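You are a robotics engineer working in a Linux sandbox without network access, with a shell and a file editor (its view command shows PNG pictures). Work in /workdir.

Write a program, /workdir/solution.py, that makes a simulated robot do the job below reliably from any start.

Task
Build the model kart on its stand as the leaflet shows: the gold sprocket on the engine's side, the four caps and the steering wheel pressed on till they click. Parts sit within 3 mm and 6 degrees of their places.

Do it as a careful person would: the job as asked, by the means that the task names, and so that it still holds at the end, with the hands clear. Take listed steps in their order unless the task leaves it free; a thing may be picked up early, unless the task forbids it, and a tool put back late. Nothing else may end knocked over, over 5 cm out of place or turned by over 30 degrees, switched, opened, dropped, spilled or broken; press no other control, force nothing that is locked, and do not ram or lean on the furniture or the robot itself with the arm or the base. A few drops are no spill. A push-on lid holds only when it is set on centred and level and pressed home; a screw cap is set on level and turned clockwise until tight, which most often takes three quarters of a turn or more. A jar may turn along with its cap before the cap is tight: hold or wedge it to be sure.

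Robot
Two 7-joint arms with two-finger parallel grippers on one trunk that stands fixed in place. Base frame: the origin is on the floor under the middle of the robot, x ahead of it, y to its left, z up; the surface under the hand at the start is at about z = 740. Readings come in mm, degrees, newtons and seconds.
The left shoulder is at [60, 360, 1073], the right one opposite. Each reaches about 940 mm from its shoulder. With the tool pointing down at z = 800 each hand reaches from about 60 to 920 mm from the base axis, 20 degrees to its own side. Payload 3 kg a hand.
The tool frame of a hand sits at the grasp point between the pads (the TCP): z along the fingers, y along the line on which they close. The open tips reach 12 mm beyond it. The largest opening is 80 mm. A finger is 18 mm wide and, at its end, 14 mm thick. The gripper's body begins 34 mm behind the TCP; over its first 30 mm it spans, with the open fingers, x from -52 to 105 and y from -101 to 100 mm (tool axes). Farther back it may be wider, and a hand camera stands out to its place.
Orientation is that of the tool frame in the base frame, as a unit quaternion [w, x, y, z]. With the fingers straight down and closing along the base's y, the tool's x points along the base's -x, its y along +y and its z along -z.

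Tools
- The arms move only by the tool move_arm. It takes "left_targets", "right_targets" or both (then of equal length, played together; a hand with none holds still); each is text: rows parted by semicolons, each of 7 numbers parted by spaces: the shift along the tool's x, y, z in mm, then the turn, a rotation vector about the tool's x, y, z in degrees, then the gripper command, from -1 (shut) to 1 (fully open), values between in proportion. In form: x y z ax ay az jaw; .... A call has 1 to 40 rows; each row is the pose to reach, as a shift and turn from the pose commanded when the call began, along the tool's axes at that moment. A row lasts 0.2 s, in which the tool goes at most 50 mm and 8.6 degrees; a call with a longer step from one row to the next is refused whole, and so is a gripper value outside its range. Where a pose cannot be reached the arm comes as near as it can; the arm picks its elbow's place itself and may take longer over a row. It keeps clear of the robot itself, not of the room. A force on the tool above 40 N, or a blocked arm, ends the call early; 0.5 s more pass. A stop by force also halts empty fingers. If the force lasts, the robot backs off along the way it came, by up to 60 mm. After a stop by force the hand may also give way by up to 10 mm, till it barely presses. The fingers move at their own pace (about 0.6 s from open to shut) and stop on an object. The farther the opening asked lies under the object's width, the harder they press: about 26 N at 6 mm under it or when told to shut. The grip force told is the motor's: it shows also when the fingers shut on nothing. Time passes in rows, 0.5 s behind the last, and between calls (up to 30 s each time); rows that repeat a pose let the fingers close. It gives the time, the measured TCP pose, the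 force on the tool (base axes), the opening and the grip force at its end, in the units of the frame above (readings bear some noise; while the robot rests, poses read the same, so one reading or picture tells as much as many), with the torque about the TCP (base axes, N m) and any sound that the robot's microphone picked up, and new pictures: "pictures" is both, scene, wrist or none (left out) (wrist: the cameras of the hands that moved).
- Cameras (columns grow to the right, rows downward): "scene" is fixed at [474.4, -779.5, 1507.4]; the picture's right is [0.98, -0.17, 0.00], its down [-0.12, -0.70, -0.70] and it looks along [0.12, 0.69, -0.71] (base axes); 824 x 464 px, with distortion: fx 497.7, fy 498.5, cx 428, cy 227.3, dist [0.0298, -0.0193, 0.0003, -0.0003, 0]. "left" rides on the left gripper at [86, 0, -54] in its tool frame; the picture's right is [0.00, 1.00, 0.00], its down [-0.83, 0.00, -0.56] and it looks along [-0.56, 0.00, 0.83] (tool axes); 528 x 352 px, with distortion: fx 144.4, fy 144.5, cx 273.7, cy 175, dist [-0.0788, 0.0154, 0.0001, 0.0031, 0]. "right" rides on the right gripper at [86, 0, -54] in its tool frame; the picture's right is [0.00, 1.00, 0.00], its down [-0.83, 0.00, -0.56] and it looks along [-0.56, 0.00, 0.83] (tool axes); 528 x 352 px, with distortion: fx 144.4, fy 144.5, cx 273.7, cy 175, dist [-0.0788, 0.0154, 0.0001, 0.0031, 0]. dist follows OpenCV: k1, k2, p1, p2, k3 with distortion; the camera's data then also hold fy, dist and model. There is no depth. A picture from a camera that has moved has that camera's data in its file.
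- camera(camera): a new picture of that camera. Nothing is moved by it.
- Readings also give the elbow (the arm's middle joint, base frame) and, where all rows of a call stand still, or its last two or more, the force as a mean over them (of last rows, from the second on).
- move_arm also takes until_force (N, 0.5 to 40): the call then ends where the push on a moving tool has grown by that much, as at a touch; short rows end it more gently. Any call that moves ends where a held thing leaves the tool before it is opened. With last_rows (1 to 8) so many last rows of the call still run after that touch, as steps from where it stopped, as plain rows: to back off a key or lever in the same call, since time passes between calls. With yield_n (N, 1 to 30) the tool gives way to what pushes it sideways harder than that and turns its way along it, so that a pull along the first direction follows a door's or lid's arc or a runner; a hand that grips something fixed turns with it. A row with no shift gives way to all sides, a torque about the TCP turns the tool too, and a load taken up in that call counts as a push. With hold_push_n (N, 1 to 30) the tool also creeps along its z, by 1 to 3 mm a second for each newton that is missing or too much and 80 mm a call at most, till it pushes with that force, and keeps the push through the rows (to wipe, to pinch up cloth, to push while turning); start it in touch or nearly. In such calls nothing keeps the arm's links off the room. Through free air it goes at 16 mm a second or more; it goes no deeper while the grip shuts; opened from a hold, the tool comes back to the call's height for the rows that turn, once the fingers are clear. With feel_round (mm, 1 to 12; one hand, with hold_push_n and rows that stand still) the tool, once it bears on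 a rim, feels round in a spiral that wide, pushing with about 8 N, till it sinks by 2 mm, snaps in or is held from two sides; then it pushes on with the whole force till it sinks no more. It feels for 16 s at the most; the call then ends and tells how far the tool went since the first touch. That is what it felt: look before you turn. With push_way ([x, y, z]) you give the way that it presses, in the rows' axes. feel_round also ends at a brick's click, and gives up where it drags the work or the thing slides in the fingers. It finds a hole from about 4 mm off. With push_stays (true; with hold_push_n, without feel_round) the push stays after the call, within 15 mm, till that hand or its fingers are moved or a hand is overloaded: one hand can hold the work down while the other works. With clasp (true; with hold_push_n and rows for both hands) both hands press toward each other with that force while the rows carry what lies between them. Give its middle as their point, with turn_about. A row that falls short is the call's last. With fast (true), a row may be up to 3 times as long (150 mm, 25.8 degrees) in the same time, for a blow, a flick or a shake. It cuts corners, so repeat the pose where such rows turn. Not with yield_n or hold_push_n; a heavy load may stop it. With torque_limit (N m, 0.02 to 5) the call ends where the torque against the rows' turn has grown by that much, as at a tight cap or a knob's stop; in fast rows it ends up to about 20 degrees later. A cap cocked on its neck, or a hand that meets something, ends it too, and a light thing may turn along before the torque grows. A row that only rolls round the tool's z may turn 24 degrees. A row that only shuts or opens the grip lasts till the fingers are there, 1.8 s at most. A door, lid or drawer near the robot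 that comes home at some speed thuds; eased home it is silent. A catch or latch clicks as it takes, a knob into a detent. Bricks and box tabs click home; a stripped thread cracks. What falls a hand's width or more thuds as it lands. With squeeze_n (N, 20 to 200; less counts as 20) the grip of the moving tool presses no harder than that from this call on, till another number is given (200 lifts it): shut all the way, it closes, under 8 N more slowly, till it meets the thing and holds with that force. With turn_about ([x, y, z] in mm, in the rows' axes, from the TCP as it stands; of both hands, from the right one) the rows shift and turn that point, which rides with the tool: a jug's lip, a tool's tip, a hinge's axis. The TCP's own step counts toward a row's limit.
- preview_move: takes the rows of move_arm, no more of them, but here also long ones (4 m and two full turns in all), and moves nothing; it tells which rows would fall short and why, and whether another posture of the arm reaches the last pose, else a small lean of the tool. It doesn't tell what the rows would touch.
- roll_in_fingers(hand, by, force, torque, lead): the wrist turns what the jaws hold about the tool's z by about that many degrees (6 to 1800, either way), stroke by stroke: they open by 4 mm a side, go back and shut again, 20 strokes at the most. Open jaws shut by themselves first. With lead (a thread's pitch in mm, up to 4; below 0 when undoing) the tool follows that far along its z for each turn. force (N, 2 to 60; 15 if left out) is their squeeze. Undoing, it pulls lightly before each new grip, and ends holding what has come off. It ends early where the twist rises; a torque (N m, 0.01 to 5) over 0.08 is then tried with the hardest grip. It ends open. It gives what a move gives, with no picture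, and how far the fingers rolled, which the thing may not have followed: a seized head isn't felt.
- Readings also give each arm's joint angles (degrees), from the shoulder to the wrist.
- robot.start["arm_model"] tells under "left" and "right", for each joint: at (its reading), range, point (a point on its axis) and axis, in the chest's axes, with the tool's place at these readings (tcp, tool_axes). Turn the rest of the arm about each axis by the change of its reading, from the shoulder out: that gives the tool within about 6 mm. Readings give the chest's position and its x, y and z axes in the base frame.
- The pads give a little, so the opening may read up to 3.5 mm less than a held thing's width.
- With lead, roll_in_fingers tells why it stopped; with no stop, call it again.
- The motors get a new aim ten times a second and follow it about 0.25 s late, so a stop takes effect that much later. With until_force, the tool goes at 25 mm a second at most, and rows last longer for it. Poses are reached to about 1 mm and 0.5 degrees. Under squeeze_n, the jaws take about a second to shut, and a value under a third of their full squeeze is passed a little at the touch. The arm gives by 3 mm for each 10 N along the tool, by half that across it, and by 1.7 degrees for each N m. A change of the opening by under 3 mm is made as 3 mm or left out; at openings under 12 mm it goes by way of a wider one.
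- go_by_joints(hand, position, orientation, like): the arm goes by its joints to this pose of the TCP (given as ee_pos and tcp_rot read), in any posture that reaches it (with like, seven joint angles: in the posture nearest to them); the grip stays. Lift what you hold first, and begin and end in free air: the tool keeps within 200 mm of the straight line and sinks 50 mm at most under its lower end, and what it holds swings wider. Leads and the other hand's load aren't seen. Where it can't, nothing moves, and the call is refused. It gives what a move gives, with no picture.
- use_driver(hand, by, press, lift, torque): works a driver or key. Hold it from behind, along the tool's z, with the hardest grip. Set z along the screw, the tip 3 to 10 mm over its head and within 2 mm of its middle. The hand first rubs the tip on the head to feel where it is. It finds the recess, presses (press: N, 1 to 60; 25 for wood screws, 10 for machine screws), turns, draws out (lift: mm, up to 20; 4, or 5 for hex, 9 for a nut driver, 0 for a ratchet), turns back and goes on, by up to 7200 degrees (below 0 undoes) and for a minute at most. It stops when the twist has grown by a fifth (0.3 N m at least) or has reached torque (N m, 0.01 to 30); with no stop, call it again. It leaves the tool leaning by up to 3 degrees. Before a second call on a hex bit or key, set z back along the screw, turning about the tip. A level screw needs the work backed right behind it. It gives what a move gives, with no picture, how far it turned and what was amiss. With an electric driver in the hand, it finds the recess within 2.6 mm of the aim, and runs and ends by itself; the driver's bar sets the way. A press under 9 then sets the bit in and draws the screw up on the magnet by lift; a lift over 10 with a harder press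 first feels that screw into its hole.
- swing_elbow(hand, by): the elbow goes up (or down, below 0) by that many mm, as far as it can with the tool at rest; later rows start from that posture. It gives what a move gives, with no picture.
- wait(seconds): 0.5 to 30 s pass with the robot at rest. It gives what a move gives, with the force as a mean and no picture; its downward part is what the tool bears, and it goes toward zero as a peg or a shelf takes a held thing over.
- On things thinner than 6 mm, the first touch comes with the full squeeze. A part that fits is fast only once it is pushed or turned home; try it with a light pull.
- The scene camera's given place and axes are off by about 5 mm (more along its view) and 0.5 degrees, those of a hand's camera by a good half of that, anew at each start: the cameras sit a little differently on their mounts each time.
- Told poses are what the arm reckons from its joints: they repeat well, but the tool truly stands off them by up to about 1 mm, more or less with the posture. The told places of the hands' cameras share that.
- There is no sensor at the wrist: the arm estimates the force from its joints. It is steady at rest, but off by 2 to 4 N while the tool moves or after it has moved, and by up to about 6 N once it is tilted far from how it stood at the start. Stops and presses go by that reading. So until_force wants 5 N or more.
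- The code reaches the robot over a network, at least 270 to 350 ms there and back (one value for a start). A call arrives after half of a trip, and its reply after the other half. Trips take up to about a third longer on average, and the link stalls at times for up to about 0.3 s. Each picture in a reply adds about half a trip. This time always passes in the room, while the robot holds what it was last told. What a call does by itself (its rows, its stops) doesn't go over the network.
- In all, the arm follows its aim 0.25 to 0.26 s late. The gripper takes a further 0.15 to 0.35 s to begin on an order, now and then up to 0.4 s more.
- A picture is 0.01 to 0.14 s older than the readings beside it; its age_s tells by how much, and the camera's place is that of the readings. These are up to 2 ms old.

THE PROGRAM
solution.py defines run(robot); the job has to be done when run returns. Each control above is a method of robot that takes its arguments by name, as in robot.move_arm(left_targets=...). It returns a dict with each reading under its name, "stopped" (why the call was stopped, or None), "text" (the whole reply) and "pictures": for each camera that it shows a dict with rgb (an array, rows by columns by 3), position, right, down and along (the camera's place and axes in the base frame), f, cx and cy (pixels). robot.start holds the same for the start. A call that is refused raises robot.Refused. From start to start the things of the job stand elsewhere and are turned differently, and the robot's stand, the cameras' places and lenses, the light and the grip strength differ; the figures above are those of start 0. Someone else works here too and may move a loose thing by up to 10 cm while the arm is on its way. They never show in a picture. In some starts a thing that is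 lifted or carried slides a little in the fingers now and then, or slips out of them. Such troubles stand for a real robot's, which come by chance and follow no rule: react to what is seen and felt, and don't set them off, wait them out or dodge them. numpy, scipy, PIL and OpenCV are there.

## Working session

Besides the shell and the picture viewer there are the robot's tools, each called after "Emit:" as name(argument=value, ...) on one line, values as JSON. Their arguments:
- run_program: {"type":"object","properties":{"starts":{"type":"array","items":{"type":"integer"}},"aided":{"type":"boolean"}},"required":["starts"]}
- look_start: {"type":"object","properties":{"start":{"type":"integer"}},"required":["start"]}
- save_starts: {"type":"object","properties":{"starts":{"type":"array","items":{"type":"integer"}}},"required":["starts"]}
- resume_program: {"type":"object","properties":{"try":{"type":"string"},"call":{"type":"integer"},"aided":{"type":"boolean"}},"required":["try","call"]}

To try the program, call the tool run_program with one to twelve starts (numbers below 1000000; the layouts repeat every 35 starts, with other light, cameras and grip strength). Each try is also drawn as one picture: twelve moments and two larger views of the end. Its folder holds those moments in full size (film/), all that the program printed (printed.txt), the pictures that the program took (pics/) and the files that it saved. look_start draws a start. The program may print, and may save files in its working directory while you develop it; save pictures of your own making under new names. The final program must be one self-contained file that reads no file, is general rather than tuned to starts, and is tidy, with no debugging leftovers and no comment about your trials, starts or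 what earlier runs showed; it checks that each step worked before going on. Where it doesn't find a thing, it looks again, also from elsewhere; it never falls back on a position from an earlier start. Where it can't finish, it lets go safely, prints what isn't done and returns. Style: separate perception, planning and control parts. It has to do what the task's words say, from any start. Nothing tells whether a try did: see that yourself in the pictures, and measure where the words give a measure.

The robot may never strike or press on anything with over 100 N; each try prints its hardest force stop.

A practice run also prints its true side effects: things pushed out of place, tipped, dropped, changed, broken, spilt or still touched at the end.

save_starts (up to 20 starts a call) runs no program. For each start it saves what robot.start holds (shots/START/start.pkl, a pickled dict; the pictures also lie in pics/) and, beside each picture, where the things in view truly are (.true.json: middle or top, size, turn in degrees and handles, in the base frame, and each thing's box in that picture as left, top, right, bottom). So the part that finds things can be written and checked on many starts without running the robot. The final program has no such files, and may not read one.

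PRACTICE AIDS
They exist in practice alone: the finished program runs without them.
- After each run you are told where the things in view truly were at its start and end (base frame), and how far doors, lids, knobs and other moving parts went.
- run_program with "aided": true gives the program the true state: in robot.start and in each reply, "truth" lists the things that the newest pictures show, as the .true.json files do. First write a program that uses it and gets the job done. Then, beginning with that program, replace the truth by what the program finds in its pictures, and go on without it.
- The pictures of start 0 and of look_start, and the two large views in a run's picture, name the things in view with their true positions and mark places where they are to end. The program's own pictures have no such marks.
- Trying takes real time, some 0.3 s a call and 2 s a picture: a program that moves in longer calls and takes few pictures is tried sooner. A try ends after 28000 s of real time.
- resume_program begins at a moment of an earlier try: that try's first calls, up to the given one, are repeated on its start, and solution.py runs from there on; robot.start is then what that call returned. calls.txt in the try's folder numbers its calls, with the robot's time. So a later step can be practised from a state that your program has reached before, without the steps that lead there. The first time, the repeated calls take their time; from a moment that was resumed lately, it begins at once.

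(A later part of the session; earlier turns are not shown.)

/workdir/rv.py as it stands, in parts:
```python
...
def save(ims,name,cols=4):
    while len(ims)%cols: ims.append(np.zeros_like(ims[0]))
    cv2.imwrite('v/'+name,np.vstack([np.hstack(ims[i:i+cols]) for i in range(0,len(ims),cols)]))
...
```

```bash
cd /workdir && cat src/64_grips.py src/62_terrain.py; cat src/60_reach.py
```

```text
# ======================================================================================
# Planning: grips
# ======================================================================================

WIDEST_GRIP, NARROWEST_OPENING, FULL_OPENING = 74.0, 13.0, 80.0
HANDING_SPARE = 20.0
JAW_FRAMES = {"x": turn(y=90), "y": turn(x=90), "z": np.eye(4)}


class Grips:
    """The ways to take a kind of part: tool poses in its frame, with their widths and costs.

    A square grip has both pads flat on the part; the others only serve to move or turn it.
    """

    def __init__(self, kind):
        self.kind = kind
        found = []
        for axis, spots in kind.holds.items():
            found += [self._across(JAW_FRAMES[axis] @ turn(*angle * turn(y=kind.lean)[:3, 2]), spots, True) for angle in kind.flats]
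            if kind.long_way is not None and not kind.long_way["xyz".index(axis)]:
                found += [self._across(JAW_FRAMES[axis] @ turn(*angle * kind.long_way), None, False)
                          for angle in (-36, -26, -18, -10, 10, 18, 26, 36, 45)]
        found += [([tool], [width], [2.0], [False]) for tool, width in kind.makeshifts]
        tools, self.widths, self.costs, self.square = (np.concatenate(column * 2) for column in zip(*found))
        tools[len(tools) // 2:] = tools[len(tools) // 2:] @ turn(z=180)
        self.tools = tools

    def _across(self, laid, spots, square):
        """Grips that close along the z axis when the part is laid so."""
        shape = self.kind.shape
        corners = carry(laid, shape.corners)[:, :2]
        low, high = np.floor(corners.min(0)) - 22, corners.max(0) + 22
        cells = np.stack(np.meshgrid(*map(np.arange, low, high), indexing="ij"), axis=-1)
        faces = [tops(shape, flip @ laid, cells.reshape(-1, 2) * [1, flip[1, 1]]).reshape(cells.shape[:2]).clip(-999)
                 for flip in (np.eye(4), turn(x=180).round())]
        if spots is None:
            steps = np.maximum(2.5, np.ptp(corners, axis=0) / 22) if square else np.ptp(corners, axis=0) / 11
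            steps[np.argmin(steps)] = steps.min() if square else 1.5
            ticks = [np.arange(-count, count + 1) * step for step, count in zip(steps, (np.ptp(corners, axis=0) / 2 + 4) // steps)]
            middles = np.array(list(itertools.product(*ticks))) + carry(laid, shape.centre * (np.abs(shape.centre) > 0.5))[:2]
        else:
            middles = carry(laid, spots)[:, :2]
        ticks = np.arange(-10, 11, 2.0)
        pad = np.array(list(itertools.product(ticks, ticks)))
        ring = np.abs(pad).max(1)
        natural = laid[:3, :3] @ turn(y=self.kind.lean)[:3, 2]
        first = np.degrees(np.arctan2(natural[1], natural[0])) if square else 0
        found = []
        for angle in first + np.arange(0, 360, 7.5 if square else 22.5):
            spun = turn(z=angle)
            rows, columns = np.rint(middles[:, None] + pad @ spun[:2, :2].T - low).astype(int).transpose(2, 0, 1)
            under = np.array([face[rows, columns] for face in faces])
            inner, reached, outer = (under[..., ring <= size].max(2) for size in (6, 8, 10))
            touch = (under > reached[..., None] - 0.7) & (ring <= 8)
            contacts = touch @ pad / touch.sum(2, keepdims=True)
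            widths, area = reached.sum(0), 4.0 * (touch.all(0).sum(1) if square else touch.sum(2).min(0))
            good = ((widths > 4) & (widths < WIDEST_GRIP) & (area >= 20) & ((reached - inner).max(0) < 0.7)
                    & ((outer - reached).max(0) < 1.2) & (np.linalg.norm(contacts[0] - contacts[1], axis=1) < 0.45 * widths))
            tools = np.tile(spun @ frame(axes=[[0, 0, -1], [-1, 0, 0], [0, 1, 0]]) @ shift(z=-PAD_MIDDLE), (good.sum(), 1, 1))
            tools[:, :3, 3] += np.c_[middles, (reached[0] - reached[1]) / 2][good]
            lever = np.linalg.norm(middles - carry(laid, shape.centre)[:2], axis=1)
            costs = 1.5 * np.maximum(0, 1 - area / 160) + 0.012 * lever + (0 if square else 1.5)
            costs += 1.5 * (self.kind.lean != 0 and (angle - first) % 90 > 1)
            found.append((inverse(laid) @ tools, widths[good], costs[good], np.full(good.sum(), square)))
        return [np.concatenate(column) for column in zip(*found)]


@functools.cache
def grips_of(kind):
    return Grips(kind)


class Hold:
    """The one grip that a hand has on a part."""

    def __init__(self, kind, in_hand, width):
        self.kind, self.tools, self.widths = kind, inverse(in_hand)[None], np.array([width])
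        self.costs, self.square = np.zeros(1), np.ones(1, bool)


def hands_fit(grips, first, second):
    """Whether two open hands keep clear of each other at these grips."""
    one, other = (carry(grips.tools[grip], hand_probes(grips.widths[grip] + HANDING_SPARE)[::2]) for grip in (first, second))
    return cKDTree(one).query(other, distance_upper_bound=20)[0].min() > 18


def on_level(shape, pose, level=0.0):
    """The pose, moved up or down till the shape's lowest point is at a level."""
    return shift(z=level - carry(pose, shape.corners)[:, 2].min()) @ pose


def twins_of(kind, pose, leeway=()):
    """The poses that are as good as this one, and what each costs; leeway lists turns by which it may lean."""
    twins = kind.nearest_twin(pose, np.eye(4)) @ kind.symmetries[::max(1, len(kind.symmetries) // 24)]
    leaning = [on_level(kind.shape, turn(*sign * np.array(lean)), kind.shape.low[2]) for lean in leeway for sign in (-1, 1)]
    poses = np.concatenate([twins, *(twins @ lean for lean in leaning)])
    return poses, 1.5 * (np.arange(len(poses)) >= len(twins))


def from_above(grips, twins):
    """For each pose of a part and each grip: whether the hand would come from above."""
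    ups = twins[:, 2, :3]
    return (ups @ grips.tools[:, :3, 2].T < -0.55) & (np.abs(ups @ grips.tools[:, :3, 1].T) < 0.52)


def crowding(margins):
    return np.where(margins > 0, 4 / np.clip(margins, 0.5, 6) ** 1.5, np.inf)


class Stations:
    """Tool poses at which some of the grips can take or leave a part that lies at a given pose."""

    def __init__(self, grips, allowed, pose, bare, leeway, spares, arms):
        """bare: the terrain without the part. spares: by how much the jaws may open wider than the part."""
        self.terrain = terrain = bare.with_body(grips.kind.shape, pose)
        self.count = len(grips.tools)
        twins, twin_costs = twins_of(grips.kind, pose, leeway)
        twin, grip = np.nonzero(from_above(grips, twins) & allowed)
        tools = twins[twin] @ grips.tools[grip]
        rows = np.flatnonzero(np.any([arm.may_reach(tools) for arm in arms], axis=0))
        rows = rows[terrain.margin(tools[rows], PALM_PROBES[::12]) >= 0]
        best, openings = np.full(len(tools), -1.0), np.zeros(len(tools))
        closing = np.zeros(len(tools))
        closing[rows] = bare.margin(tools[rows], finger_probes(grips.widths[grip[rows]] + 3, 3))
        for extra in spares:
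            rows = rows[(best[rows] < 4) & (best[rows] < closing[rows]) & (closing[rows] > 0)]
            tried = np.clip(grips.widths[grip[rows]] + extra, NARROWEST_OPENING, FULL_OPENING)
            margins = np.minimum(terrain.margin(tools[rows], finger_probes(tried, 3)), closing[rows])
            better = margins > best[rows]
            best[rows[better]], openings[rows[better]] = margins[better], tried[better]
        rows = best > 0
        self.grips, self.tools, self.openings, self.poses = grip[rows], tools[rows], openings[rows], twins[twin[rows]]
        leans = np.degrees(np.arccos(-self.tools[:, 2, 2].clip(-1, 1)))
        self.leaning = 0.8 * (leans / 40) ** 2 + 3 * self.tools[:, 2, 1] ** 2 + twin_costs[twin[rows]]
        self.rough = self.by_grip(np.arange(rows.sum()), self.leaning + crowding(best[rows]))
        self.exact = np.full(rows.sum(), np.nan)

    def by_grip(self, rows, costs):
        """The least of the costs for each grip."""
        least = np.full(self.count, np.inf)
        np.minimum.at(least, self.grips[rows], costs)
        return least

    def checked(self, numbers):
        """The rows of these grips that pass a closer check of clearance, and their costs."""
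        rows = np.flatnonzero(np.isin(self.grips, numbers))
        new = rows[np.isnan(self.exact[rows])]
        margins = np.minimum(self.terrain.margin(self.tools[new], finger_probes(self.openings[new])),
                             self.terrain.margin(self.tools[new], PALM_PROBES) - 1)
        self.exact[new] = self.leaning[new] + crowding(margins)
        rows = rows[np.isfinite(self.exact[rows])]
        return rows, self.exact[rows]


# ======================================================================================
# Planning: keeping clear of things
# The hand comes down and leaves straight up, so a map of heights tells all that matters.
# ======================================================================================

def tops(shape, pose, cells):
    """The height of a body's upper side over (x, y) cells; minus infinity beside it."""
    centre = carry(pose, shape.centre)
    eye = centre + 20000 * UP
    rays = unit(np.c_[cells, np.full(len(cells), centre[2])] - eye)
    return eye[2] + shape.cast(carry(inverse(pose), eye), rays @ pose[:3, :3])[0] * rays[:, 2]


def thinned(points, spacing):
    return points[np.unique(np.floor(points / spacing).astype(int), axis=0, return_index=True)[1]]


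def probes_of(shape, spacing):
    """Points that stand for a shape in checks of clearance."""
    return thinned(np.vstack([shape.corners, shape.edges[:, :3], shape.skin]), spacing)


ELBOW_ROOM = 50.0
FINGER_PROBES = probes_of(FINGER, 4.0)
WRIST_PROBES = np.vstack([spread_directions(40) * 62 - [0, 0, z] for z in (170, 220)])
PALM_PROBES = np.vstack([probes_of(PALM, 5.0)[probes_of(PALM, 5.0)[:, 2] > -50], probes_of(PALM, 12.0), WRIST_PROBES])


def finger_probes(openings, stride=1):
    """For each opening, points on both fingers in the tool's axes."""
    one = (FINGER_PROBES[::stride] + np.multiply.outer(openings, [0, 0.5, 0])[..., None, :]).astype(np.float32)
    return np.concatenate([one, one * np.float32([-1, -1, 1])], axis=-2)


def neighbours(part, pose, others):
    """Those of the other parts that are near a part if it is at a pose, the nearest first."""
    skin = cKDTree(carry(pose, part.kind.shape.skin))
    spaces = {other: skin.query(carry(other.pose, other.kind.shape.skin))[0].min() for other in others if other is not part}
    return sorted((other for other in spaces if spaces[other] < ELBOW_ROOM), key=spaces.get)


def hand_probes(opening):
    return np.vstack([finger_probes(np.array(opening)), PALM_PROBES])


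def tips_on(point, tool):
    """The tool pose, shifted so that the lowest edge of the shut fingers is at a point."""
    corners = np.vstack([carry(pose, shape.corners) for shape, pose in fingers(tool, 0)])
    return shift(*point - corners[corners[:, 2] < corners[:, 2].min() + 0.6].mean(0)) @ tool


class Terrain:
    """The heights of the ground and of bodies round a point, swollen by a row of margins."""

    def __init__(self, ground, bodies, middle, half, step=1.0, margins=(0, 1, 2, 3, 4, 6, 9)):
        self.corner, self.step, self.margins = np.array(middle[:2]) - half, step, np.array(margins)
        axes = [np.arange(low, low + 2 * reach, step) for low, reach in zip(self.corner, half)]
        self.grid = np.stack(np.meshgrid(*axes, indexing="ij"), axis=-1)
        self._raise(ground.height(self.grid).astype(np.float32), bodies)

    def cells(self, points):
        size = self.layers.shape[1:]
        rows, columns = (np.clip((points[..., k] - self.corner[k]) / self.step + 0.5, 0, size[k] - 1).astype(np.int32)
                         for k in (0, 1))
        return rows * size[1] + columns

    def lift(self, points):
        """How far points have to rise to keep the widest margin."""
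        return (self.layers[-1].ravel()[self.cells(points)] - points[..., 2]).max()

    def margin(self, poses, probes):
        """For each pose the widest margin that its probes keep; -1 where they touch something."""
        widest = np.full(len(poses), -1.0)
        for first in range(0, len(poses), 300):
            rows = np.arange(first, min(first + 300, len(poses)))
            points = carry(poses[rows], probes if probes.ndim == 2 else probes[rows])
            cells, levels = self.cells(points), points[..., 2]
            for margin, layer in zip(self.margins, self.layers):
                clear = (layer.ravel()[cells] < levels).all(1)
                rows, cells, levels = rows[clear], cells[clear], levels[clear]
                widest[rows] = margin
        return widest

    def _raise(self, heights, bodies):
        for shape, pose in bodies:
            corners = (carry(pose, shape.corners)[:, :2] - self.corner) / self.step
            window = tuple(slice(max(0, int(low)), max(0, int(high) + 2)) for low, high in zip(corners.min(0), corners.max(0)))
            if heights[window].size:
                own = tops(shape.solid, pose, self.grid[window].reshape(-1, 2)).reshape(heights[window].shape)
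                heights[window] = np.maximum(heights[window], own)
        discs = [cv2.getStructuringElement(cv2.MORPH_ELLIPSE, (2 * round(margin / self.step) + 1,) * 2) for margin in self.margins]
        self.plain = heights
        self.layers = np.array([cv2.dilate(heights, disc) + 0.6 + 0.3 * margin for disc, margin in zip(discs, self.margins)],
                               np.float32)

    def with_body(self, shape, pose):
        terrain = copy.copy(self)
        terrain._raise(self.plain.copy(), [(shape, pose)])
        return terrain

    def height(self, points):
        return self.plain.ravel()[self.cells(points)]

    def clearance(self, points):
        return np.maximum(points[..., 2] - self.height(points), -3)


# ======================================================================================
# Planning: what an arm can reach
# ======================================================================================

HANDS = ("left", "right")
SIDE = {"left": 1, "right": -1}
DOWN = turn(y=180)
STRAIGHT_ELBOW = 30


class Kinematics:
    """The joints of one arm."""

    def __init__(self, start, hand):
        model = start["arm_model"][hand]
        chest = frame(start["chest position"], np.transpose(start["chest axes"]))
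        self.at = np.array(model["at"])
        self.low, self.high = np.transpose(model["range"])
        self.points = carry(chest, model["point"])
        self.axes = unit(model["axis"]) @ chest[:3, :3].T
        self.tool = chest @ frame(model["tcp"], Rotation.from_matrix(np.transpose(model["tool_axes"])).as_matrix())
        self.shoulder = self.points[0]
        self.wrist = carry(inverse(self.tool), self.points[5])
        self.span = np.linalg.norm(self.wrists(np.where(np.arange(7) == 3, STRAIGHT_ELBOW, self.at)[None]) - self.shoulder)

    def may_reach(self, goals):
        """Which tool poses aren't plainly too far away."""
        sights = goals[:, :3, 3] + self.wrist[2] * goals[:, :3, 2] - self.shoulder
        along = dot(sights, goals[:, :3, 2])
        aside = np.linalg.norm(np.cross(sights, goals[:, :3, 2]), axis=1) - np.linalg.norm(self.wrist[:2])
        return np.hypot(along, aside) < self.span

    def forward(self, joints):
        """Tool poses for rows of joint angles, and their change with each joint (per degree)."""
        poses = np.tile(np.eye(4), (len(joints), 1, 1))
        axes, points = [], []
        for k in range(7):
            axes.append(poses[:, :3, :3] @ self.axes[k])
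            points.append(poses[:, :3, :3] @ self.points[k] + poses[:, :3, 3])
            poses = poses @ turns_about(np.outer(joints[:, k] - self.at[k], self.axes[k]), self.points[k])
        poses = poses @ self.tool
        axes, levers = np.stack(axes, axis=2), poses[:, :3, 3, None] - np.stack(points, axis=2)
        return poses, np.concatenate([np.radians(np.cross(axes, levers, axis=1)), axes], axis=1)

    def solve(self, goals):
        """Joint angles with the elbow up for tool poses, and how awkward each is (infinite: out of reach)."""
        goals = np.asarray(goals)
        wrists = goals[:, :3, 3] - 200 * goals[:, :3, 2] - self.shoulder
        joints = np.tile([0.0, 20, 0, 110, 0, 50, -45], (len(goals), 1))
        joints[:, 0] = np.degrees(np.arctan2(wrists[:, 1], wrists[:, 0])) * self.axes[0, 2]
        poses, slopes = self.forward(joints)
        spin = np.transpose(poses[:, :3, :3], (0, 2, 1)) @ goals[:, :3, :3]
        twist = np.arctan2(spin[:, 1, 0] - spin[:, 0, 1], spin[:, 0, 0] + spin[:, 1, 1])
        joints[:, 6] += np.degrees(twist) * np.sign(dot(slopes[:, 3:, 6], poses[:, :3, 2]))
        scale, stiff = np.array([1, 1, 1, 5, 5, 5.0]), np.array([1, 1, 0.15, 1, 1, 1, 1])
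        for _ in range(24):
            joints = np.clip(joints, self.low + 5, self.high - 5)
            poses, slopes = self.forward(joints)
            askew = np.degrees(np.cross(poses[:, :3, :3], goals[:, :3, :3], axis=1).sum(2) / 2)
            miss = np.c_[goals[:, :3, 3] - poses[:, :3, 3], askew]
            slopes = slopes * scale[:, None] * stiff
            across = np.transpose(slopes, (0, 2, 1))
            step = (across @ np.linalg.solve(slopes @ across + 0.3 * np.eye(6), (miss * scale)[..., None]))[..., 0]
            joints = joints + step * stiff / np.maximum(1, np.abs(step).max(1, keepdims=True) / 20)
        slack = np.minimum(joints - self.low, self.high - joints)
        slack[:, 3] = np.minimum(slack[:, 3], 1.2 * (joints[:, 3] - STRAIGHT_ELBOW))
        awkward = (np.maximum(0, 1 - slack / 35) ** 2).sum(1) + (joints[:, 2] / 60) ** 2
        reached = (np.abs(poses - goals)[:, :3] @ [150, 150, 150, 1]).max(1) < 2
        reached &= slack.min(1) > 3
        return joints, np.where(reached, awkward, np.inf)

    def eased(self, tool, joints):
        """The tool pose, rolled so that the last joint is well off its ends."""
        roll = np.clip(joints[6], self.low[6] + 40, self.high[6] - 40) - joints[6]
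        return tool @ turn(z=roll * np.sign(self.axes[6] @ self.tool[:3, 2]))

    def wrists(self, joints):
        """Where the middle of the wrist is for rows of joint angles."""
        poses = np.tile(np.eye(4), (len(joints), 1, 1))
        for k in range(4):
            poses = poses @ turns_about(np.outer(joints[:, k] - self.at[k], self.axes[k]), self.points[k])
        return carry(poses, self.points[5])
```

```bash
cd /workdir && cat src/45_search.py src/68_sights.py; cat rv.py
```

```text
# ======================================================================================
# Perception: finding parts by their paints
# ======================================================================================

def spread_directions(count):
    heights = 1 - (2 * np.arange(count) + 1) / count
    angles = np.arange(count) * np.pi * (3 - np.sqrt(5))
    return np.c_[np.sqrt(1 - heights ** 2) * np.cos(angles), np.sqrt(1 - heights ** 2) * np.sin(angles), heights]


def evenly(weights, count):
    """Rows picked in proportion to their weights, in an order in which each beginning is a fair share."""
    ticks = (np.arange(count) * 0.618034 + 0.3) % 1 * weights.sum()
    return np.minimum(np.searchsorted(np.cumsum(weights), ticks), len(weights) - 1)


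def levelled(up):
    """The least turn that brings a direction upright."""
    axis = np.cross(up, UP)
    axis = unit(axis) if np.linalg.norm(axis) > 1e-6 else np.array([1.0, 0, 0])
    return turn(*(axis * np.degrees(np.arccos(np.clip(up[2], -1, 1)))))


def visible_skin(shape, eye, count):
    """Some of the skin points that an eye sees."""
    facing = np.maximum(dot(shape.skin_normal, unit(eye - shape.skin)), 0) ** 1.5 * shape.skin_area
    rows = evenly(facing, count)
    depth = shape.cast(eye, unit(shape.skin[rows] - eye))[0]
    return rows[np.abs(depth - np.linalg.norm(shape.skin[rows] - eye, axis=1)) < 1.5]


def shading(shape, pose, views):
    """From -1 to 1: how well the faces that look upward are the lighter ones of their paint."""
    lights, ups = [np.zeros(1)], [np.zeros(1)]
    for view in views:
        rows = visible_skin(shape, carry(inverse(pose), view.eye), 160)
        pixels = view.project(carry(pose, shape.skin[rows]))
        rgb, paints = sample(view.image, pixels[None])[0], shape.skin_colour[rows]
        usable = view.camera.holds(pixels) & (VOTES[paints, tones_of(rgb)] > 0)
        for paint in np.unique(paints[usable]):
            chosen = usable & (paints == paint)
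            light, up = features_of(rgb[chosen])[:, 0], shape.skin_normal[rows[chosen]] @ pose[2, :3]
            lights.append(light - light.mean())
            ups.append(up - up.mean())
    lights, ups = np.concatenate(lights), np.concatenate(ups)
    return lights @ ups / (np.linalg.norm(lights) * np.linalg.norm(ups) + 0.002 * len(ups))


def paintwork(shape, pose, views, others):
    """From -1 to 1: how well the views show a body's paints where nothing hides it."""
    votes = []
    for view in views:
        rows = visible_skin(shape, carry(inverse(pose), view.eye), 200)
        points = carry(pose, shape.skin[rows])
        pixels, depth = view.project(points), first_hit([*view.fingers, *others], view.eye, unit(points - view.eye))[0]
        shown = view.camera.holds(pixels) & (depth > np.linalg.norm(points - view.eye, axis=1) - 1)
        votes += list(VOTES[shape.skin_colour[rows], tones_of(sample(view.image, pixels[None])[0])][shown])
    return sum(votes) / (len(votes) + 5)


def hollowness(kind, pose, views):
    """Above zero where the views show the part's holes, below zero where they show plain faces in their stead."""
    ring = np.array([(5.2, 0, 0), (-5.2, 0, 0), (0, -5.2, 0), (4.7, 4.7, 0), (-4.7, 4.7, 0)])
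    total = 0.0
    for view, hole in itertools.product(views, kind.holes):
        points = carry(pose @ hole, np.vstack([ring / 4, ring]))
        rays, pixels = unit(points - view.eye), view.project(points)
        depth = first_hit([(kind.shape, pose), *view.fingers], view.eye, rays)[0]
        shown = (depth > np.linalg.norm(points - view.eye, axis=1) - 1.5) & view.camera.holds(pixels)
        if rays[0] @ (pose @ hole)[:3, 2] < -0.35 and shown[:5].all() and shown[5:].any():
            light = features_of(sample(view.image, pixels[None])[0])[:, 0]
            total += min(abs(np.median(light[5:][shown[5:]]) - light[:5].mean()), 0.8) - 0.15
    return total


def sighting_near(kind, prior, views, others=(), point=None):
    """The part fitted to the views from a prior, and scored by its edges and paints."""
    fit = Fit(kind.shape, prior, views, others, point=point, most=400)
    return Sighting(kind, fit.pose, fit.agreement + 0.7 * paintwork(kind.shape, fit.pose, views, others))


DIRECTIONS = spread_directions(150).astype(np.float32)
IS_INSIDE = np.arange(72) % 3 != 2


class Looks:
    """How a shape looks from all sides: spots on it with their paints, and spots just beside it."""

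    def __init__(self, shape):
        self.shape = shape
        sides = [self._spots(direction) for direction in DIRECTIONS]
        self.spots = np.array([np.c_[spots, np.ones(len(spots))].T for spots, _ in sides], np.float32)
        self.paints = np.array([paints for _, paints in sides])
        self.rests = self._rests()
        self.anchors = [self._anchor(rest[2, :3]) for rest in self.rests]
        self.hull = np.vstack([shape.corners[::len(shape.corners) // 80 + 1], shape.skin[evenly(shape.skin_area, 80)]])

    def _spots(self, direction):
        shape = self.shape
        eye = shape.centre + direction * max(200, 2 * shape.radius)
        spots, paints = np.zeros((len(IS_INSIDE), 3)), np.zeros(len(IS_INSIDE), int)
        rows = visible_skin(shape, eye, 240)
        rarity = np.bincount(shape.skin_colour[rows])[shape.skin_colour[rows]] ** -0.4
        rows = rows[evenly(rarity * np.where(shape.skin_colour[rows] == STEEL, 0.6, 1), IS_INSIDE.sum())]
        spots[IS_INSIDE], paints[IS_INSIDE] = shape.skin[rows], shape.skin_colour[rows]
        rows, points, outward = shape.contours(eye)
        picks = evenly(shape.edges[rows, 14], 160)
        beside = points[picks] + outward[picks] * (2.8 + 0.008 * shape.radius)
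        free = np.isinf(shape.cast(eye, unit(beside - eye))[0])
        free &= np.isinf(shape.cast(eye, unit((beside + points[picks]) / 2 - eye))[0])
        chosen = evenly(free + 1e-9, (~IS_INSIDE).sum())
        spots[~IS_INSIDE] = beside[chosen]
        paints[~IS_INSIDE] = shape.colours[shape.edges[rows[picks[chosen]], 13].astype(int)]
        return spots, paints

    def _rests(self):
        """The poses in which the shape can lie on the plane z = 0, the upright one first."""
        shape = self.shape
        middle = np.average(shape.skin, axis=0, weights=shape.skin_area)
        faces = ConvexHull(shape.corners).equations
        heights = -(faces[:, :3] @ middle + faces[:, 3])
        feet = middle + heights[:, None] * faces[:, :3]
        steady = np.array([(faces[:, :3] @ foot + faces[:, 3]).max() < 0.03 for foot in feet])
        ups = [UP]
        for face in np.argsort(heights):
            if steady[face] and (np.array(ups) @ -faces[face, :3]).max() < np.cos(np.radians(24)):
                ups.append(-faces[face, :3])
        return np.array([shift(z=-(shape.corners @ up).min()) @ levelled(up) for up in ups])

    def _anchor(self, up):
        """A point in the midst of a patch of one paint, as seen from above, and that paint."""
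        shape = self.shape
        eye = shape.centre + 400 * up
        rows = visible_skin(shape, eye, 60)
        ring = spread_directions(40)[10:30] * [1, 1, 0] @ levelled(up)[:3, :3]
        around = shape.skin[rows, None] + np.vstack([2.5 * ring, 5 * ring])
        paints = shape.cast(eye, unit(around.reshape(-1, 3) - eye))[1].reshape(len(rows), -1)
        own = shape.skin_colour[rows]
        worth = (paints == own[:, None]).mean(1) * np.where(own == STEEL, 0.6, np.where(own > WHITE, 1.2, 1))
        best = np.argmax(worth - 0.001 * np.linalg.norm(shape.skin[rows] - shape.centre, axis=1))
        return shape.skin[rows[best]], own[best]

    def steadiness(self, rest):
        """By how many degrees the shape can be tipped from a rest before it falls over."""
        corners = carry(rest, self.shape.corners)
        base = corners[corners[:, 2] < corners[:, 2].min() + 0.7, :2]
        middle = carry(rest, np.average(self.shape.skin, axis=0, weights=self.shape.skin_area))
        ways = unit(DIRECTIONS[:, :2])
        return np.degrees(np.arctan2(((base - middle[:2]) @ ways.T).max(0).min(), middle[2]))


@functools.cache
def looks_of(kind):
    return Looks(kind.shape)


class Gallery:
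    """Views in which parts are looked for; what is already accounted for gets blanked."""

    def __init__(self, views, known=(), see_through=False):
        """see_through: what lies in front of known bodies, in other paints than theirs, still shows."""
        self.views, self.see_through = views, see_through
        self.tones = np.array([view.flat_tones() for view in views])
        self.flats = np.array([view.flat for view in views], np.float32)
        self.eyes = np.array([view.eye for view in views])
        self.unblanked = self.tones[:, ::4, ::4] != UNSEEN
        self.known = []
        for shape, pose in known:
            self.claim(shape, pose)

    def claim(self, shape, pose):
        self.known.append((shape, pose))
        for view, tones in zip(self.views, self.tones):
            view.blank(tones, shape, pose, 0.5, self.see_through)

    @staticmethod
    def _pixels(spots):
        depth = np.maximum(spots[..., 2, :], 1e-3)
        return (np.clip(spots[..., 1, :] / depth + 0.5, 0, FLAT_SIZE[1] - 1).astype(np.int32),
                np.clip(spots[..., 0, :] / depth + 0.5, 0, FLAT_SIZE[0] - 1).astype(np.int32))

    def nearest(self, points, count):
        """For each point, the numbers of the nearest views that show it."""
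        rows, columns = self._pixels(self.flats @ np.c_[points, np.ones(len(points))].T.astype(np.float32))
        shown = self.unblanked[np.arange(len(self.views))[:, None], rows // 4, columns // 4]
        return np.argsort(cdist(points, self.eyes) + 1000 * ~shown.T, axis=1)[:, :count]

    def votes_at(self, points, numbers, paint):
        """The mean vote for a paint at each point, over the given views."""
        spots = self.flats[numbers] @ np.c_[points, np.ones(len(points))].astype(np.float32)[:, None, :, None]
        tones = self.tones[(numbers[..., None], *self._pixels(spots))][..., 0]
        return VOTES[paint, tones].sum(1) / ((tones != UNSEEN).sum(1) + 0.5)

    def likeness(self, looks, poses, numbers, count=len(IS_INSIDE)):
        """From -1 to 1: how much each pose looks like what its views show."""
        signs = np.where(IS_INSIDE, 1.0, -1.1)[:count].astype(np.float32)
        out = np.empty(len(poses))
        for first in range(0, len(poses), 2000):
            some, views = poses[first:first + 2000].astype(np.float32), numbers[first:first + 2000]
            eyes = (self.eyes[views] - carry(some, looks.shape.centre)[:, None]).astype(np.float32)
            sides = np.argmax(eyes @ some[:, :3, :3] @ DIRECTIONS.T, axis=2)
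            spots = self.flats[views] @ some[:, None] @ looks.spots[sides, :, :count]
            tones = self.tones[(views[..., None], *self._pixels(spots))]
            weights = 1 / np.linalg.norm(eyes, axis=2)
            votes = VOTES[looks.paints[sides, :count], tones]
            votes = np.where(signs < 0, np.maximum(votes + 0.8, 0) * (tones != UNSEEN), votes)
            seen = (tones != UNSEEN) @ (signs > 0).astype(np.float32) / (signs > 0).sum()
            out[first:first + 2000] = ((votes @ signs * weights).sum(1) / (signs > 0).sum()
                                       / ((0.75 * seen + 0.25) * weights).sum(1))
        return out


def distinct(kind, poses, scores, count, apart, turned):
    """The best poses, leaving out those that lie near a better one."""
    centres, kept = carry(poses, kind.shape.centre), []
    free = np.argsort(-scores)[:40 * count]
    twins = kind.symmetries[::max(1, len(kind.symmetries) // 24), :3, :3]
    while len(free) and len(kept) < count:
        kept.append(free[0])
        traces = np.einsum("nij,mij->nm", poses[free, :3, :3], poses[free[0], :3, :3] @ twins).max(1)
        near = np.linalg.norm(centres[free] - centres[free[0]], axis=1) < apart
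        free = free[~(near & (traces > 1 + 2 * np.cos(np.radians(turned))))]
    return poses[kept]


class Sighting:
    """Where a part was found, and how sure that is."""

    def __init__(self, kind, pose, score):
        self.kind, self.pose, self.score = kind, pose, score
        self.seen_from = None

    @property
    def body(self):
        return self.kind.shape, self.pose

    @property
    def centre(self):
        return carry(self.pose, self.kind.shape.centre)

    @property
    def upright(self):
        return tilt_of(self.kind.nearest_twin(self.pose, np.eye(4))) < 12

    def is_at(self, goal):
        """Whether the part shows well enough, and sits at the goal."""
        distance, angle = self.kind.gap(self.pose, goal)
        return self.score > self.kind.plain and distance < 3.2 and angle < 7


class Search:
    """Looks for one kind of part on the ground, within some distance of a point."""

    def __init__(self, gallery, ground, kind, upright=False):
        self.gallery, self.ground, self.kind, self.looks = gallery, ground, kind, looks_of(kind)
        self.rests = 1 if upright else len(self.looks.rests)
        self.random = np.random.default_rng(0)

    def best(self, cells, hints=()):
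        """The best sighting over ground cells; hints are poses to be tried in any case."""
        poses = np.array([*self._seeds(cells), *hints])
        if len(poses) == 0:
            return None
        poses, scores = self._refined(poses)
        upright = (poses[:, None] @ self.kind.symmetries[:2])[..., 2, 2].max(1) > 0.9
        rivals = [*hints[:1], *distinct(self.kind, poses[upright], scores[upright], 2, 5, 20),
                  *distinct(self.kind, poses[~upright], scores[~upright], 3, 5, 20)]
        found = max(map(self.settled, rivals), key=lambda sighting: sighting.score)
        if self.kind.holes:
            views = [self.gallery.views[number] for number in self.gallery.nearest(found.centre[None], 4)[0]]
            found.pose = max(found.pose, found.pose @ self.kind.lookalike, key=lambda pose: hollowness(self.kind, pose, views))
        return found

    def _seeds(self, cells):
        gallery, looks, shape = self.gallery, self.looks, self.kind.shape
        numbers = gallery.nearest(cells + 15 * UP, 3)
        yaws = turns_about(np.outer(np.linspace(0, 360, max(12, round(0.45 * shape.radius)), endpoint=False), UP))
        poses, views, ups = [], [], np.zeros((0, 3))
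        for number, (rest, (anchor, paint)) in enumerate(zip(looks.rests[:self.rests], looks.anchors)):
            if len(ups) and (ups @ (rest @ self.kind.symmetries)[:, 2, :3].T).max() > 0.98:
                continue
            ups = np.vstack([ups, rest[2, :3]])
            rest = shift(z=self.kind.raised * (number == 0)) @ rest
            spot = carry(rest, anchor)
            votes = gallery.votes_at(cells + spot[2] * UP, numbers, paint)
            around = ndimage.uniform_filter(votes.clip(0).reshape(len(np.unique(cells[:, 1])), -1), 25)
            rows = np.argsort(around.ravel() - votes)[:1500]
            rows = rows[votes[rows] > -0.2]
            placed = np.tile(yaws @ shift(-spot[0], -spot[1]) @ rest, (len(rows), 1, 1, 1)).astype(np.float32)
            placed[..., :3, 3] += cells[rows, None]
            poses.append(placed.reshape(-1, 4, 4))
            views.append(np.repeat(numbers[rows], len(yaws), axis=0))
        poses, views = np.concatenate(poses), np.concatenate(views)
        rows = np.argsort(-gallery.likeness(looks, poses, views[:, :2], 18))[:3000]
        poses = poses[rows].astype(float)
        scores = gallery.likeness(looks, poses, views[rows]) + 0.1 * (poses[:, 2, 2] > 0.9)
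        return distinct(self.kind, poses, scores, 40, 8, 30)

    def _oddness(self, poses):
        """How much poses speak against themselves by sinking into the ground, floating or leaning."""
        gaps = self.ground.clearance(carry(poses, self.looks.hull)).min(1)
        leans = np.degrees(np.arccos(np.clip(poses[:, 2, :3] @ self.looks.rests[:, 2, :3].T, -1, 1)))
        leans = np.minimum(leans, 30) / 30 + 1.5 * (np.arange(leans.shape[1]) > 0)
        return 0.03 * np.maximum(-gaps - 1, 0) + 0.01 * np.clip(gaps - 1 - self.kind.raised, 0, 12) + 0.05 * leans.min(1)

    def _refined(self, poses):
        gallery, looks, shape = self.gallery, self.looks, self.kind.shape
        for size, count in ((1, 40), (0.8, 40), (0.7, 30), (0.5, 20), (0.4, 20), (0.3, 14), (0.2, 14), (0.15, 14)):
            centres = carry(poses, shape.centre)
            steps = self.random.normal(size=(len(poses), 20, 6)) * size * (self.random.random((len(poses), 20, 6)) < 0.5)
            steps[:, 0] = 0
            turns = np.einsum("nij,nkj->nki", poses[:, :3, :3], steps[..., 3:] * self._swings())
            tried = turns_about(turns.reshape(-1, 3), np.repeat(centres, 20, axis=0), 3.5 * steps[..., :3].reshape(-1, 3))
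            tried = tried @ np.repeat(poses, 20, axis=0)
            scores = gallery.likeness(looks, tried, np.repeat(gallery.nearest(centres, 5), 20, axis=0))
            scores = (scores - self._oddness(tried)).reshape(-1, 20)
            order = np.argsort(-scores.max(1) - 0.1 * (poses[:, 2, 2] > 0.9))[:count]
            poses, scores = tried.reshape(-1, 20, 4, 4)[order, scores.argmax(1)[order]], scores.max(1)[order]
        return poses, scores

    def _swings(self):
        """How far to try turning about each of the shape's axes: less where its ends would swing wide."""
        half = (self.kind.shape.high - self.kind.shape.low) / 2
        return np.minimum(16, 330 / np.sqrt((half ** 2).sum() - half ** 2))

    def settled(self, pose):
        """Fits the edges, with the part resting flat on the ground if that does about as well as leaning."""
        gallery, shape = self.gallery, self.kind.shape
        numbers = gallery.nearest(carry(pose, shape.centre)[None], 5)
        views = [gallery.views[number] for number in numbers[0]]
        others = nearby(gallery.known, carry(pose, shape.centre), shape.radius + 80)
        fits = [Fit(shape, Prior(pose, (3, 3, 3, 8, 8, 8)), views, others)]
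        resting = self._resting(fits[0].pose)
        if resting is not None:
            fits.append(Fit(shape, Prior(resting, (3, 3, 0.4, 0.1, 0.1, 8)), views, others, (2, 1.5)))
        fit = fits[-1] if fits[-1].agreement > 0.9 * fits[0].agreement else fits[0]
        likeness = gallery.likeness(self.looks, fit.pose[None], numbers)[0]
        score = 0.7 * likeness + fit.agreement + 0.4 * shading(shape, fit.pose, views) - self._oddness(fit.pose[None])[0]
        return Sighting(self.kind, fit.pose, score)

    def _resting(self, pose):
        """The pose laid flat on its nearest side, if it lies nearly so and wholly on one level."""
        ups = self.looks.rests[:, 2, :3] @ pose[:3, :3].T
        up, centre = ups[np.argmax(ups[:, 2] + 0.01 * (np.arange(len(ups)) == 0))], carry(pose, self.kind.shape.centre)
        pose = shift(*centre) @ levelled(up) @ shift(*-centre) @ pose
        corners = carry(pose, self.kind.shape.corners)
        gap = (corners[:, 2] - self.ground.height(corners)).min()
        if up[2] < np.cos(np.radians(12)):
            return None
        return shift(z=-gap) @ pose if abs(gap) < 3 else pose


def nearby(bodies, point, distance):
    return [(shape, pose) for shape, pose in bodies
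            if np.linalg.norm(carry(pose, shape.centre) - point) < distance + shape.radius]


def ground_cells(ground, middle, half, step=4.0):
    """Points on the ground within a rectangle."""
    axes = [np.arange(centre - reach, centre + reach, step) for centre, reach in zip(middle, half)]
    cells = np.stack(np.meshgrid(*axes, 0.0), axis=-1).reshape(-1, 3)
    cells[:, 2] = ground.height(cells)
    return cells


# ======================================================================================
# Planning: where to look from
# ======================================================================================

SURVEY_HEIGHT, FREE_HEIGHT = 940.0, 1020.0


def parking(hand):
    return shift(430, 500 * SIDE[hand], 1050) @ DOWN


def in_free_air(kinematics, tool):
    """The tool pose, brought high over the table and somewhat nearer to the shoulder."""
    outward = (tool[:3, 3] - kinematics.shoulder) * [1, 1, 0]
    return shift(*unit(outward) * min(0, 600 - np.linalg.norm(outward))) @ shift(z=FREE_HEIGHT - tool[2, 3]) @ tool


def leaning_out(kinematics, point, yaw, lean):
    """The hand pointing down, turned by the yaw and leaning with its tips away from the shoulder."""
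    outward = unit((point - kinematics.shoulder) * [1, 1, 0])
    return turn(*lean * np.cross(outward, UP)) @ turn(z=yaw) @ DOWN


def survey_tools(kinematics, hand, middle):
    """Tool poses for pictures of one hand's half of the table, from the near side and from the far side."""
    columns = [y for y in middle[1] + np.linspace(-450, 450, 8) if y * SIDE[hand] > 0]
    tools = []
    for row, (ahead, facing) in enumerate(((-175, 0), (-20, 0), (150, 180))):
        for y in sorted(columns, key=abs, reverse=row != 1):
            spot = np.array([middle[0] + ahead, y, SURVEY_HEIGHT])
            outward = unit((spot - kinematics.shoulder) * [1, 1, 0])
            ways = np.array(list(itertools.product((0, 45, -45, 90, -90), (0, 15, 30), (-80, -40, 0, 40, 80, 120, 160))))
            tried = np.array([leaning_out(kinematics, spot, facing + yaw, lean) for yaw, lean, _ in ways])
            tried[:, :3, 3] = spot - np.outer(ways[:, 2], outward) - tried[:, :3, :3] @ CAMERA_IN_TOOL[:3, 3]
            tried[:, 2, 3] = np.maximum(tried[:, 2, 3], SURVEY_HEIGHT - 50)
            costs = np.abs(ways) @ [1 / 90, 1 / 30, 1 / 60] + 2 * kinematics.solve(tried)[1]
            if np.isfinite(costs).any():
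                tools.append(tried[np.argmin(costs)])
    return tools


def close_tools(planner, point, liked=None, unlike=None, away=70.0):
    """A hand and two poses from which it sees a point from either side.

    liked: a stop to stay near. unlike: a pose whose side of the point is to be avoided.
    """
    probes, best = hand_probes(FULL_OPENING)[::3], (np.inf, None, [])
    for hand in HANDS:
        ways = np.array(list(itertools.product(range(0, 360, 30), (0, 15, 30))))
        axes = np.array([shift(*point) @ leaning_out(planner.kinematics[hand], point, *way) for way in ways])
        costs = ways[:, 1] / 30 + (liked is not None and liked.hand != hand) * 2.0
        if liked is not None:
            costs += np.linalg.norm(rotvec(axes @ inverse(liked.tool)), axis=1) / 90
        if unlike is not None:
            costs += 2.5 * axes[:, :3, 0] @ unlike[:3, 0]
        pairs = []
        for side in (-1, 1):
            tools = axes @ shift(-35, side * 0.85 * away, -away)
            lifts = np.array([max(0, planner.room.lift(carry(tool, probes))) for tool in tools])
            tools[:, 2, 3] += lifts
            costs = costs + lifts / 60 + planner.effort(hand, tools)
            pairs.append(tools)
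        if costs.min() < best[0]:
            best = (costs.min(), hand, [tools[np.argmin(costs)] for tools in pairs])
    return best[1:]


from sv import *
import json,re
def world_at(run,n):
    ns=[int(re.findall(r'state(\d+)',f)[0]) for f in glob.glob('runs/%s/state*.pkl'%run)]
    d=pickle.load(open('runs/%s/state%d.pkl'%(run,max(k for k in ns if k<=n)),'rb')); W=World(); restore(W,d); W.d=d; return W
def view_at(run,W,n,opening=None):
    k=re.findall(r'#(\d+) pic',open('runs/%s/log.txt'%run).read()).index(str(n)); f=[g for g in sorted(glob.glob('runs/%s/pics/*.json'%run),key=lambda g:int(g.split('/')[-1].split('_')[0])) if '/000_' not in g][k]; c=json.load(open(f)); c['rgb']=cv2.imread(f[:-4]+'png')[...,::-1].copy(); h=f.split('_')[-1][:-5]
    if opening is None:
        L=open('runs/%s/log.txt'%run).read(); L=L[:L.index('#%d pic'%n)]; opening=float(re.findall(r'#\d+ t\d+ \w+ %s .* w([\d.]+) '%h[0],L)[-1])
    return View(W.cameras[h],c,opening)
def save(ims,name,cols=4):
    while len(ims)%cols: ims.append(np.zeros_like(ims[0]))
    cv2.imwrite('v/'+name,np.vstack([np.hstack(ims[i:i+cols]) for i in range(0,len(ims),cols)]))
def pics_of(run):
    L=open('runs/%s/log.txt'%run).read(); ns=[int(n) for n in re.findall(r'#(\d+) pic',L)]
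    fs=[g for g in sorted(glob.glob('runs/%s/pics/*.json'%run),key=lambda g:int(g.split('/')[-1].split('_')[0])) if '/000_' not in g]
    return dict(zip(ns,fs)),L
def survey_views(run):
    P,L=pics_of(run); n=int(re.findall(r'checkpoint (\d+)',L)[0]); W=world_at(run,n)
    return W,[view_at(run,W,k,80.0) for k in P if k<=n]
```

```bash
cd /workdir && ls runs/028_start97/pics | head -50 | tr '\n' ' '; python - <<'E'
from PIL import Image
import glob
ims=[]
for s in (97,103,99,96):
    f=sorted(glob.glob(f'runs/028_start{s}/pics/*scene*.png'))
    print(s,f[:2])
    if f: ims.append(Image.open(f[0]).convert('RGB'))
if ims:
    W,H=ims[0].size
    m=Image.new('RGB',(2*W,2*H))
    for i,im in enumerate(ims): m.paste(im,((i%2)*W,(i//2)*H))
    m.save('v/a.png')
E
```

```text
000_left.json 000_left.png 000_right.json 000_right.png 000_scene.json 000_scene.png 004_left.json 004_left.png 006_left.json 006_left.png 008_left.json 008_left.png 011_left.json 011_left.png 013_left.json 013_left.png 015_left.json 015_left.png 018_left.json 018_left.png 020_left.json 020_left.png 023_left.json 023_left.png 025_left.json 025_left.png 027_left.json 027_left.png 030_left.json 030_left.png 034_right.json 034_right.png 036_right.json 036_right.png 039_right.json 039_right.png 041_right.json 041_right.png 043_right.json 043_right.png 046_right.json 046_right.png 048_right.json 048_right.png 050_right.json 050_right.png 054_right.json 054_right.png 056_right.json 056_right.png 97 ['runs/028_start97/pics/000_scene.png']
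103 ['runs/028_start103/pics/000_scene.png']
99 ['runs/028_start99/pics/000_scene.png']
96 ['runs/028_start96/pics/000_scene.png']
```

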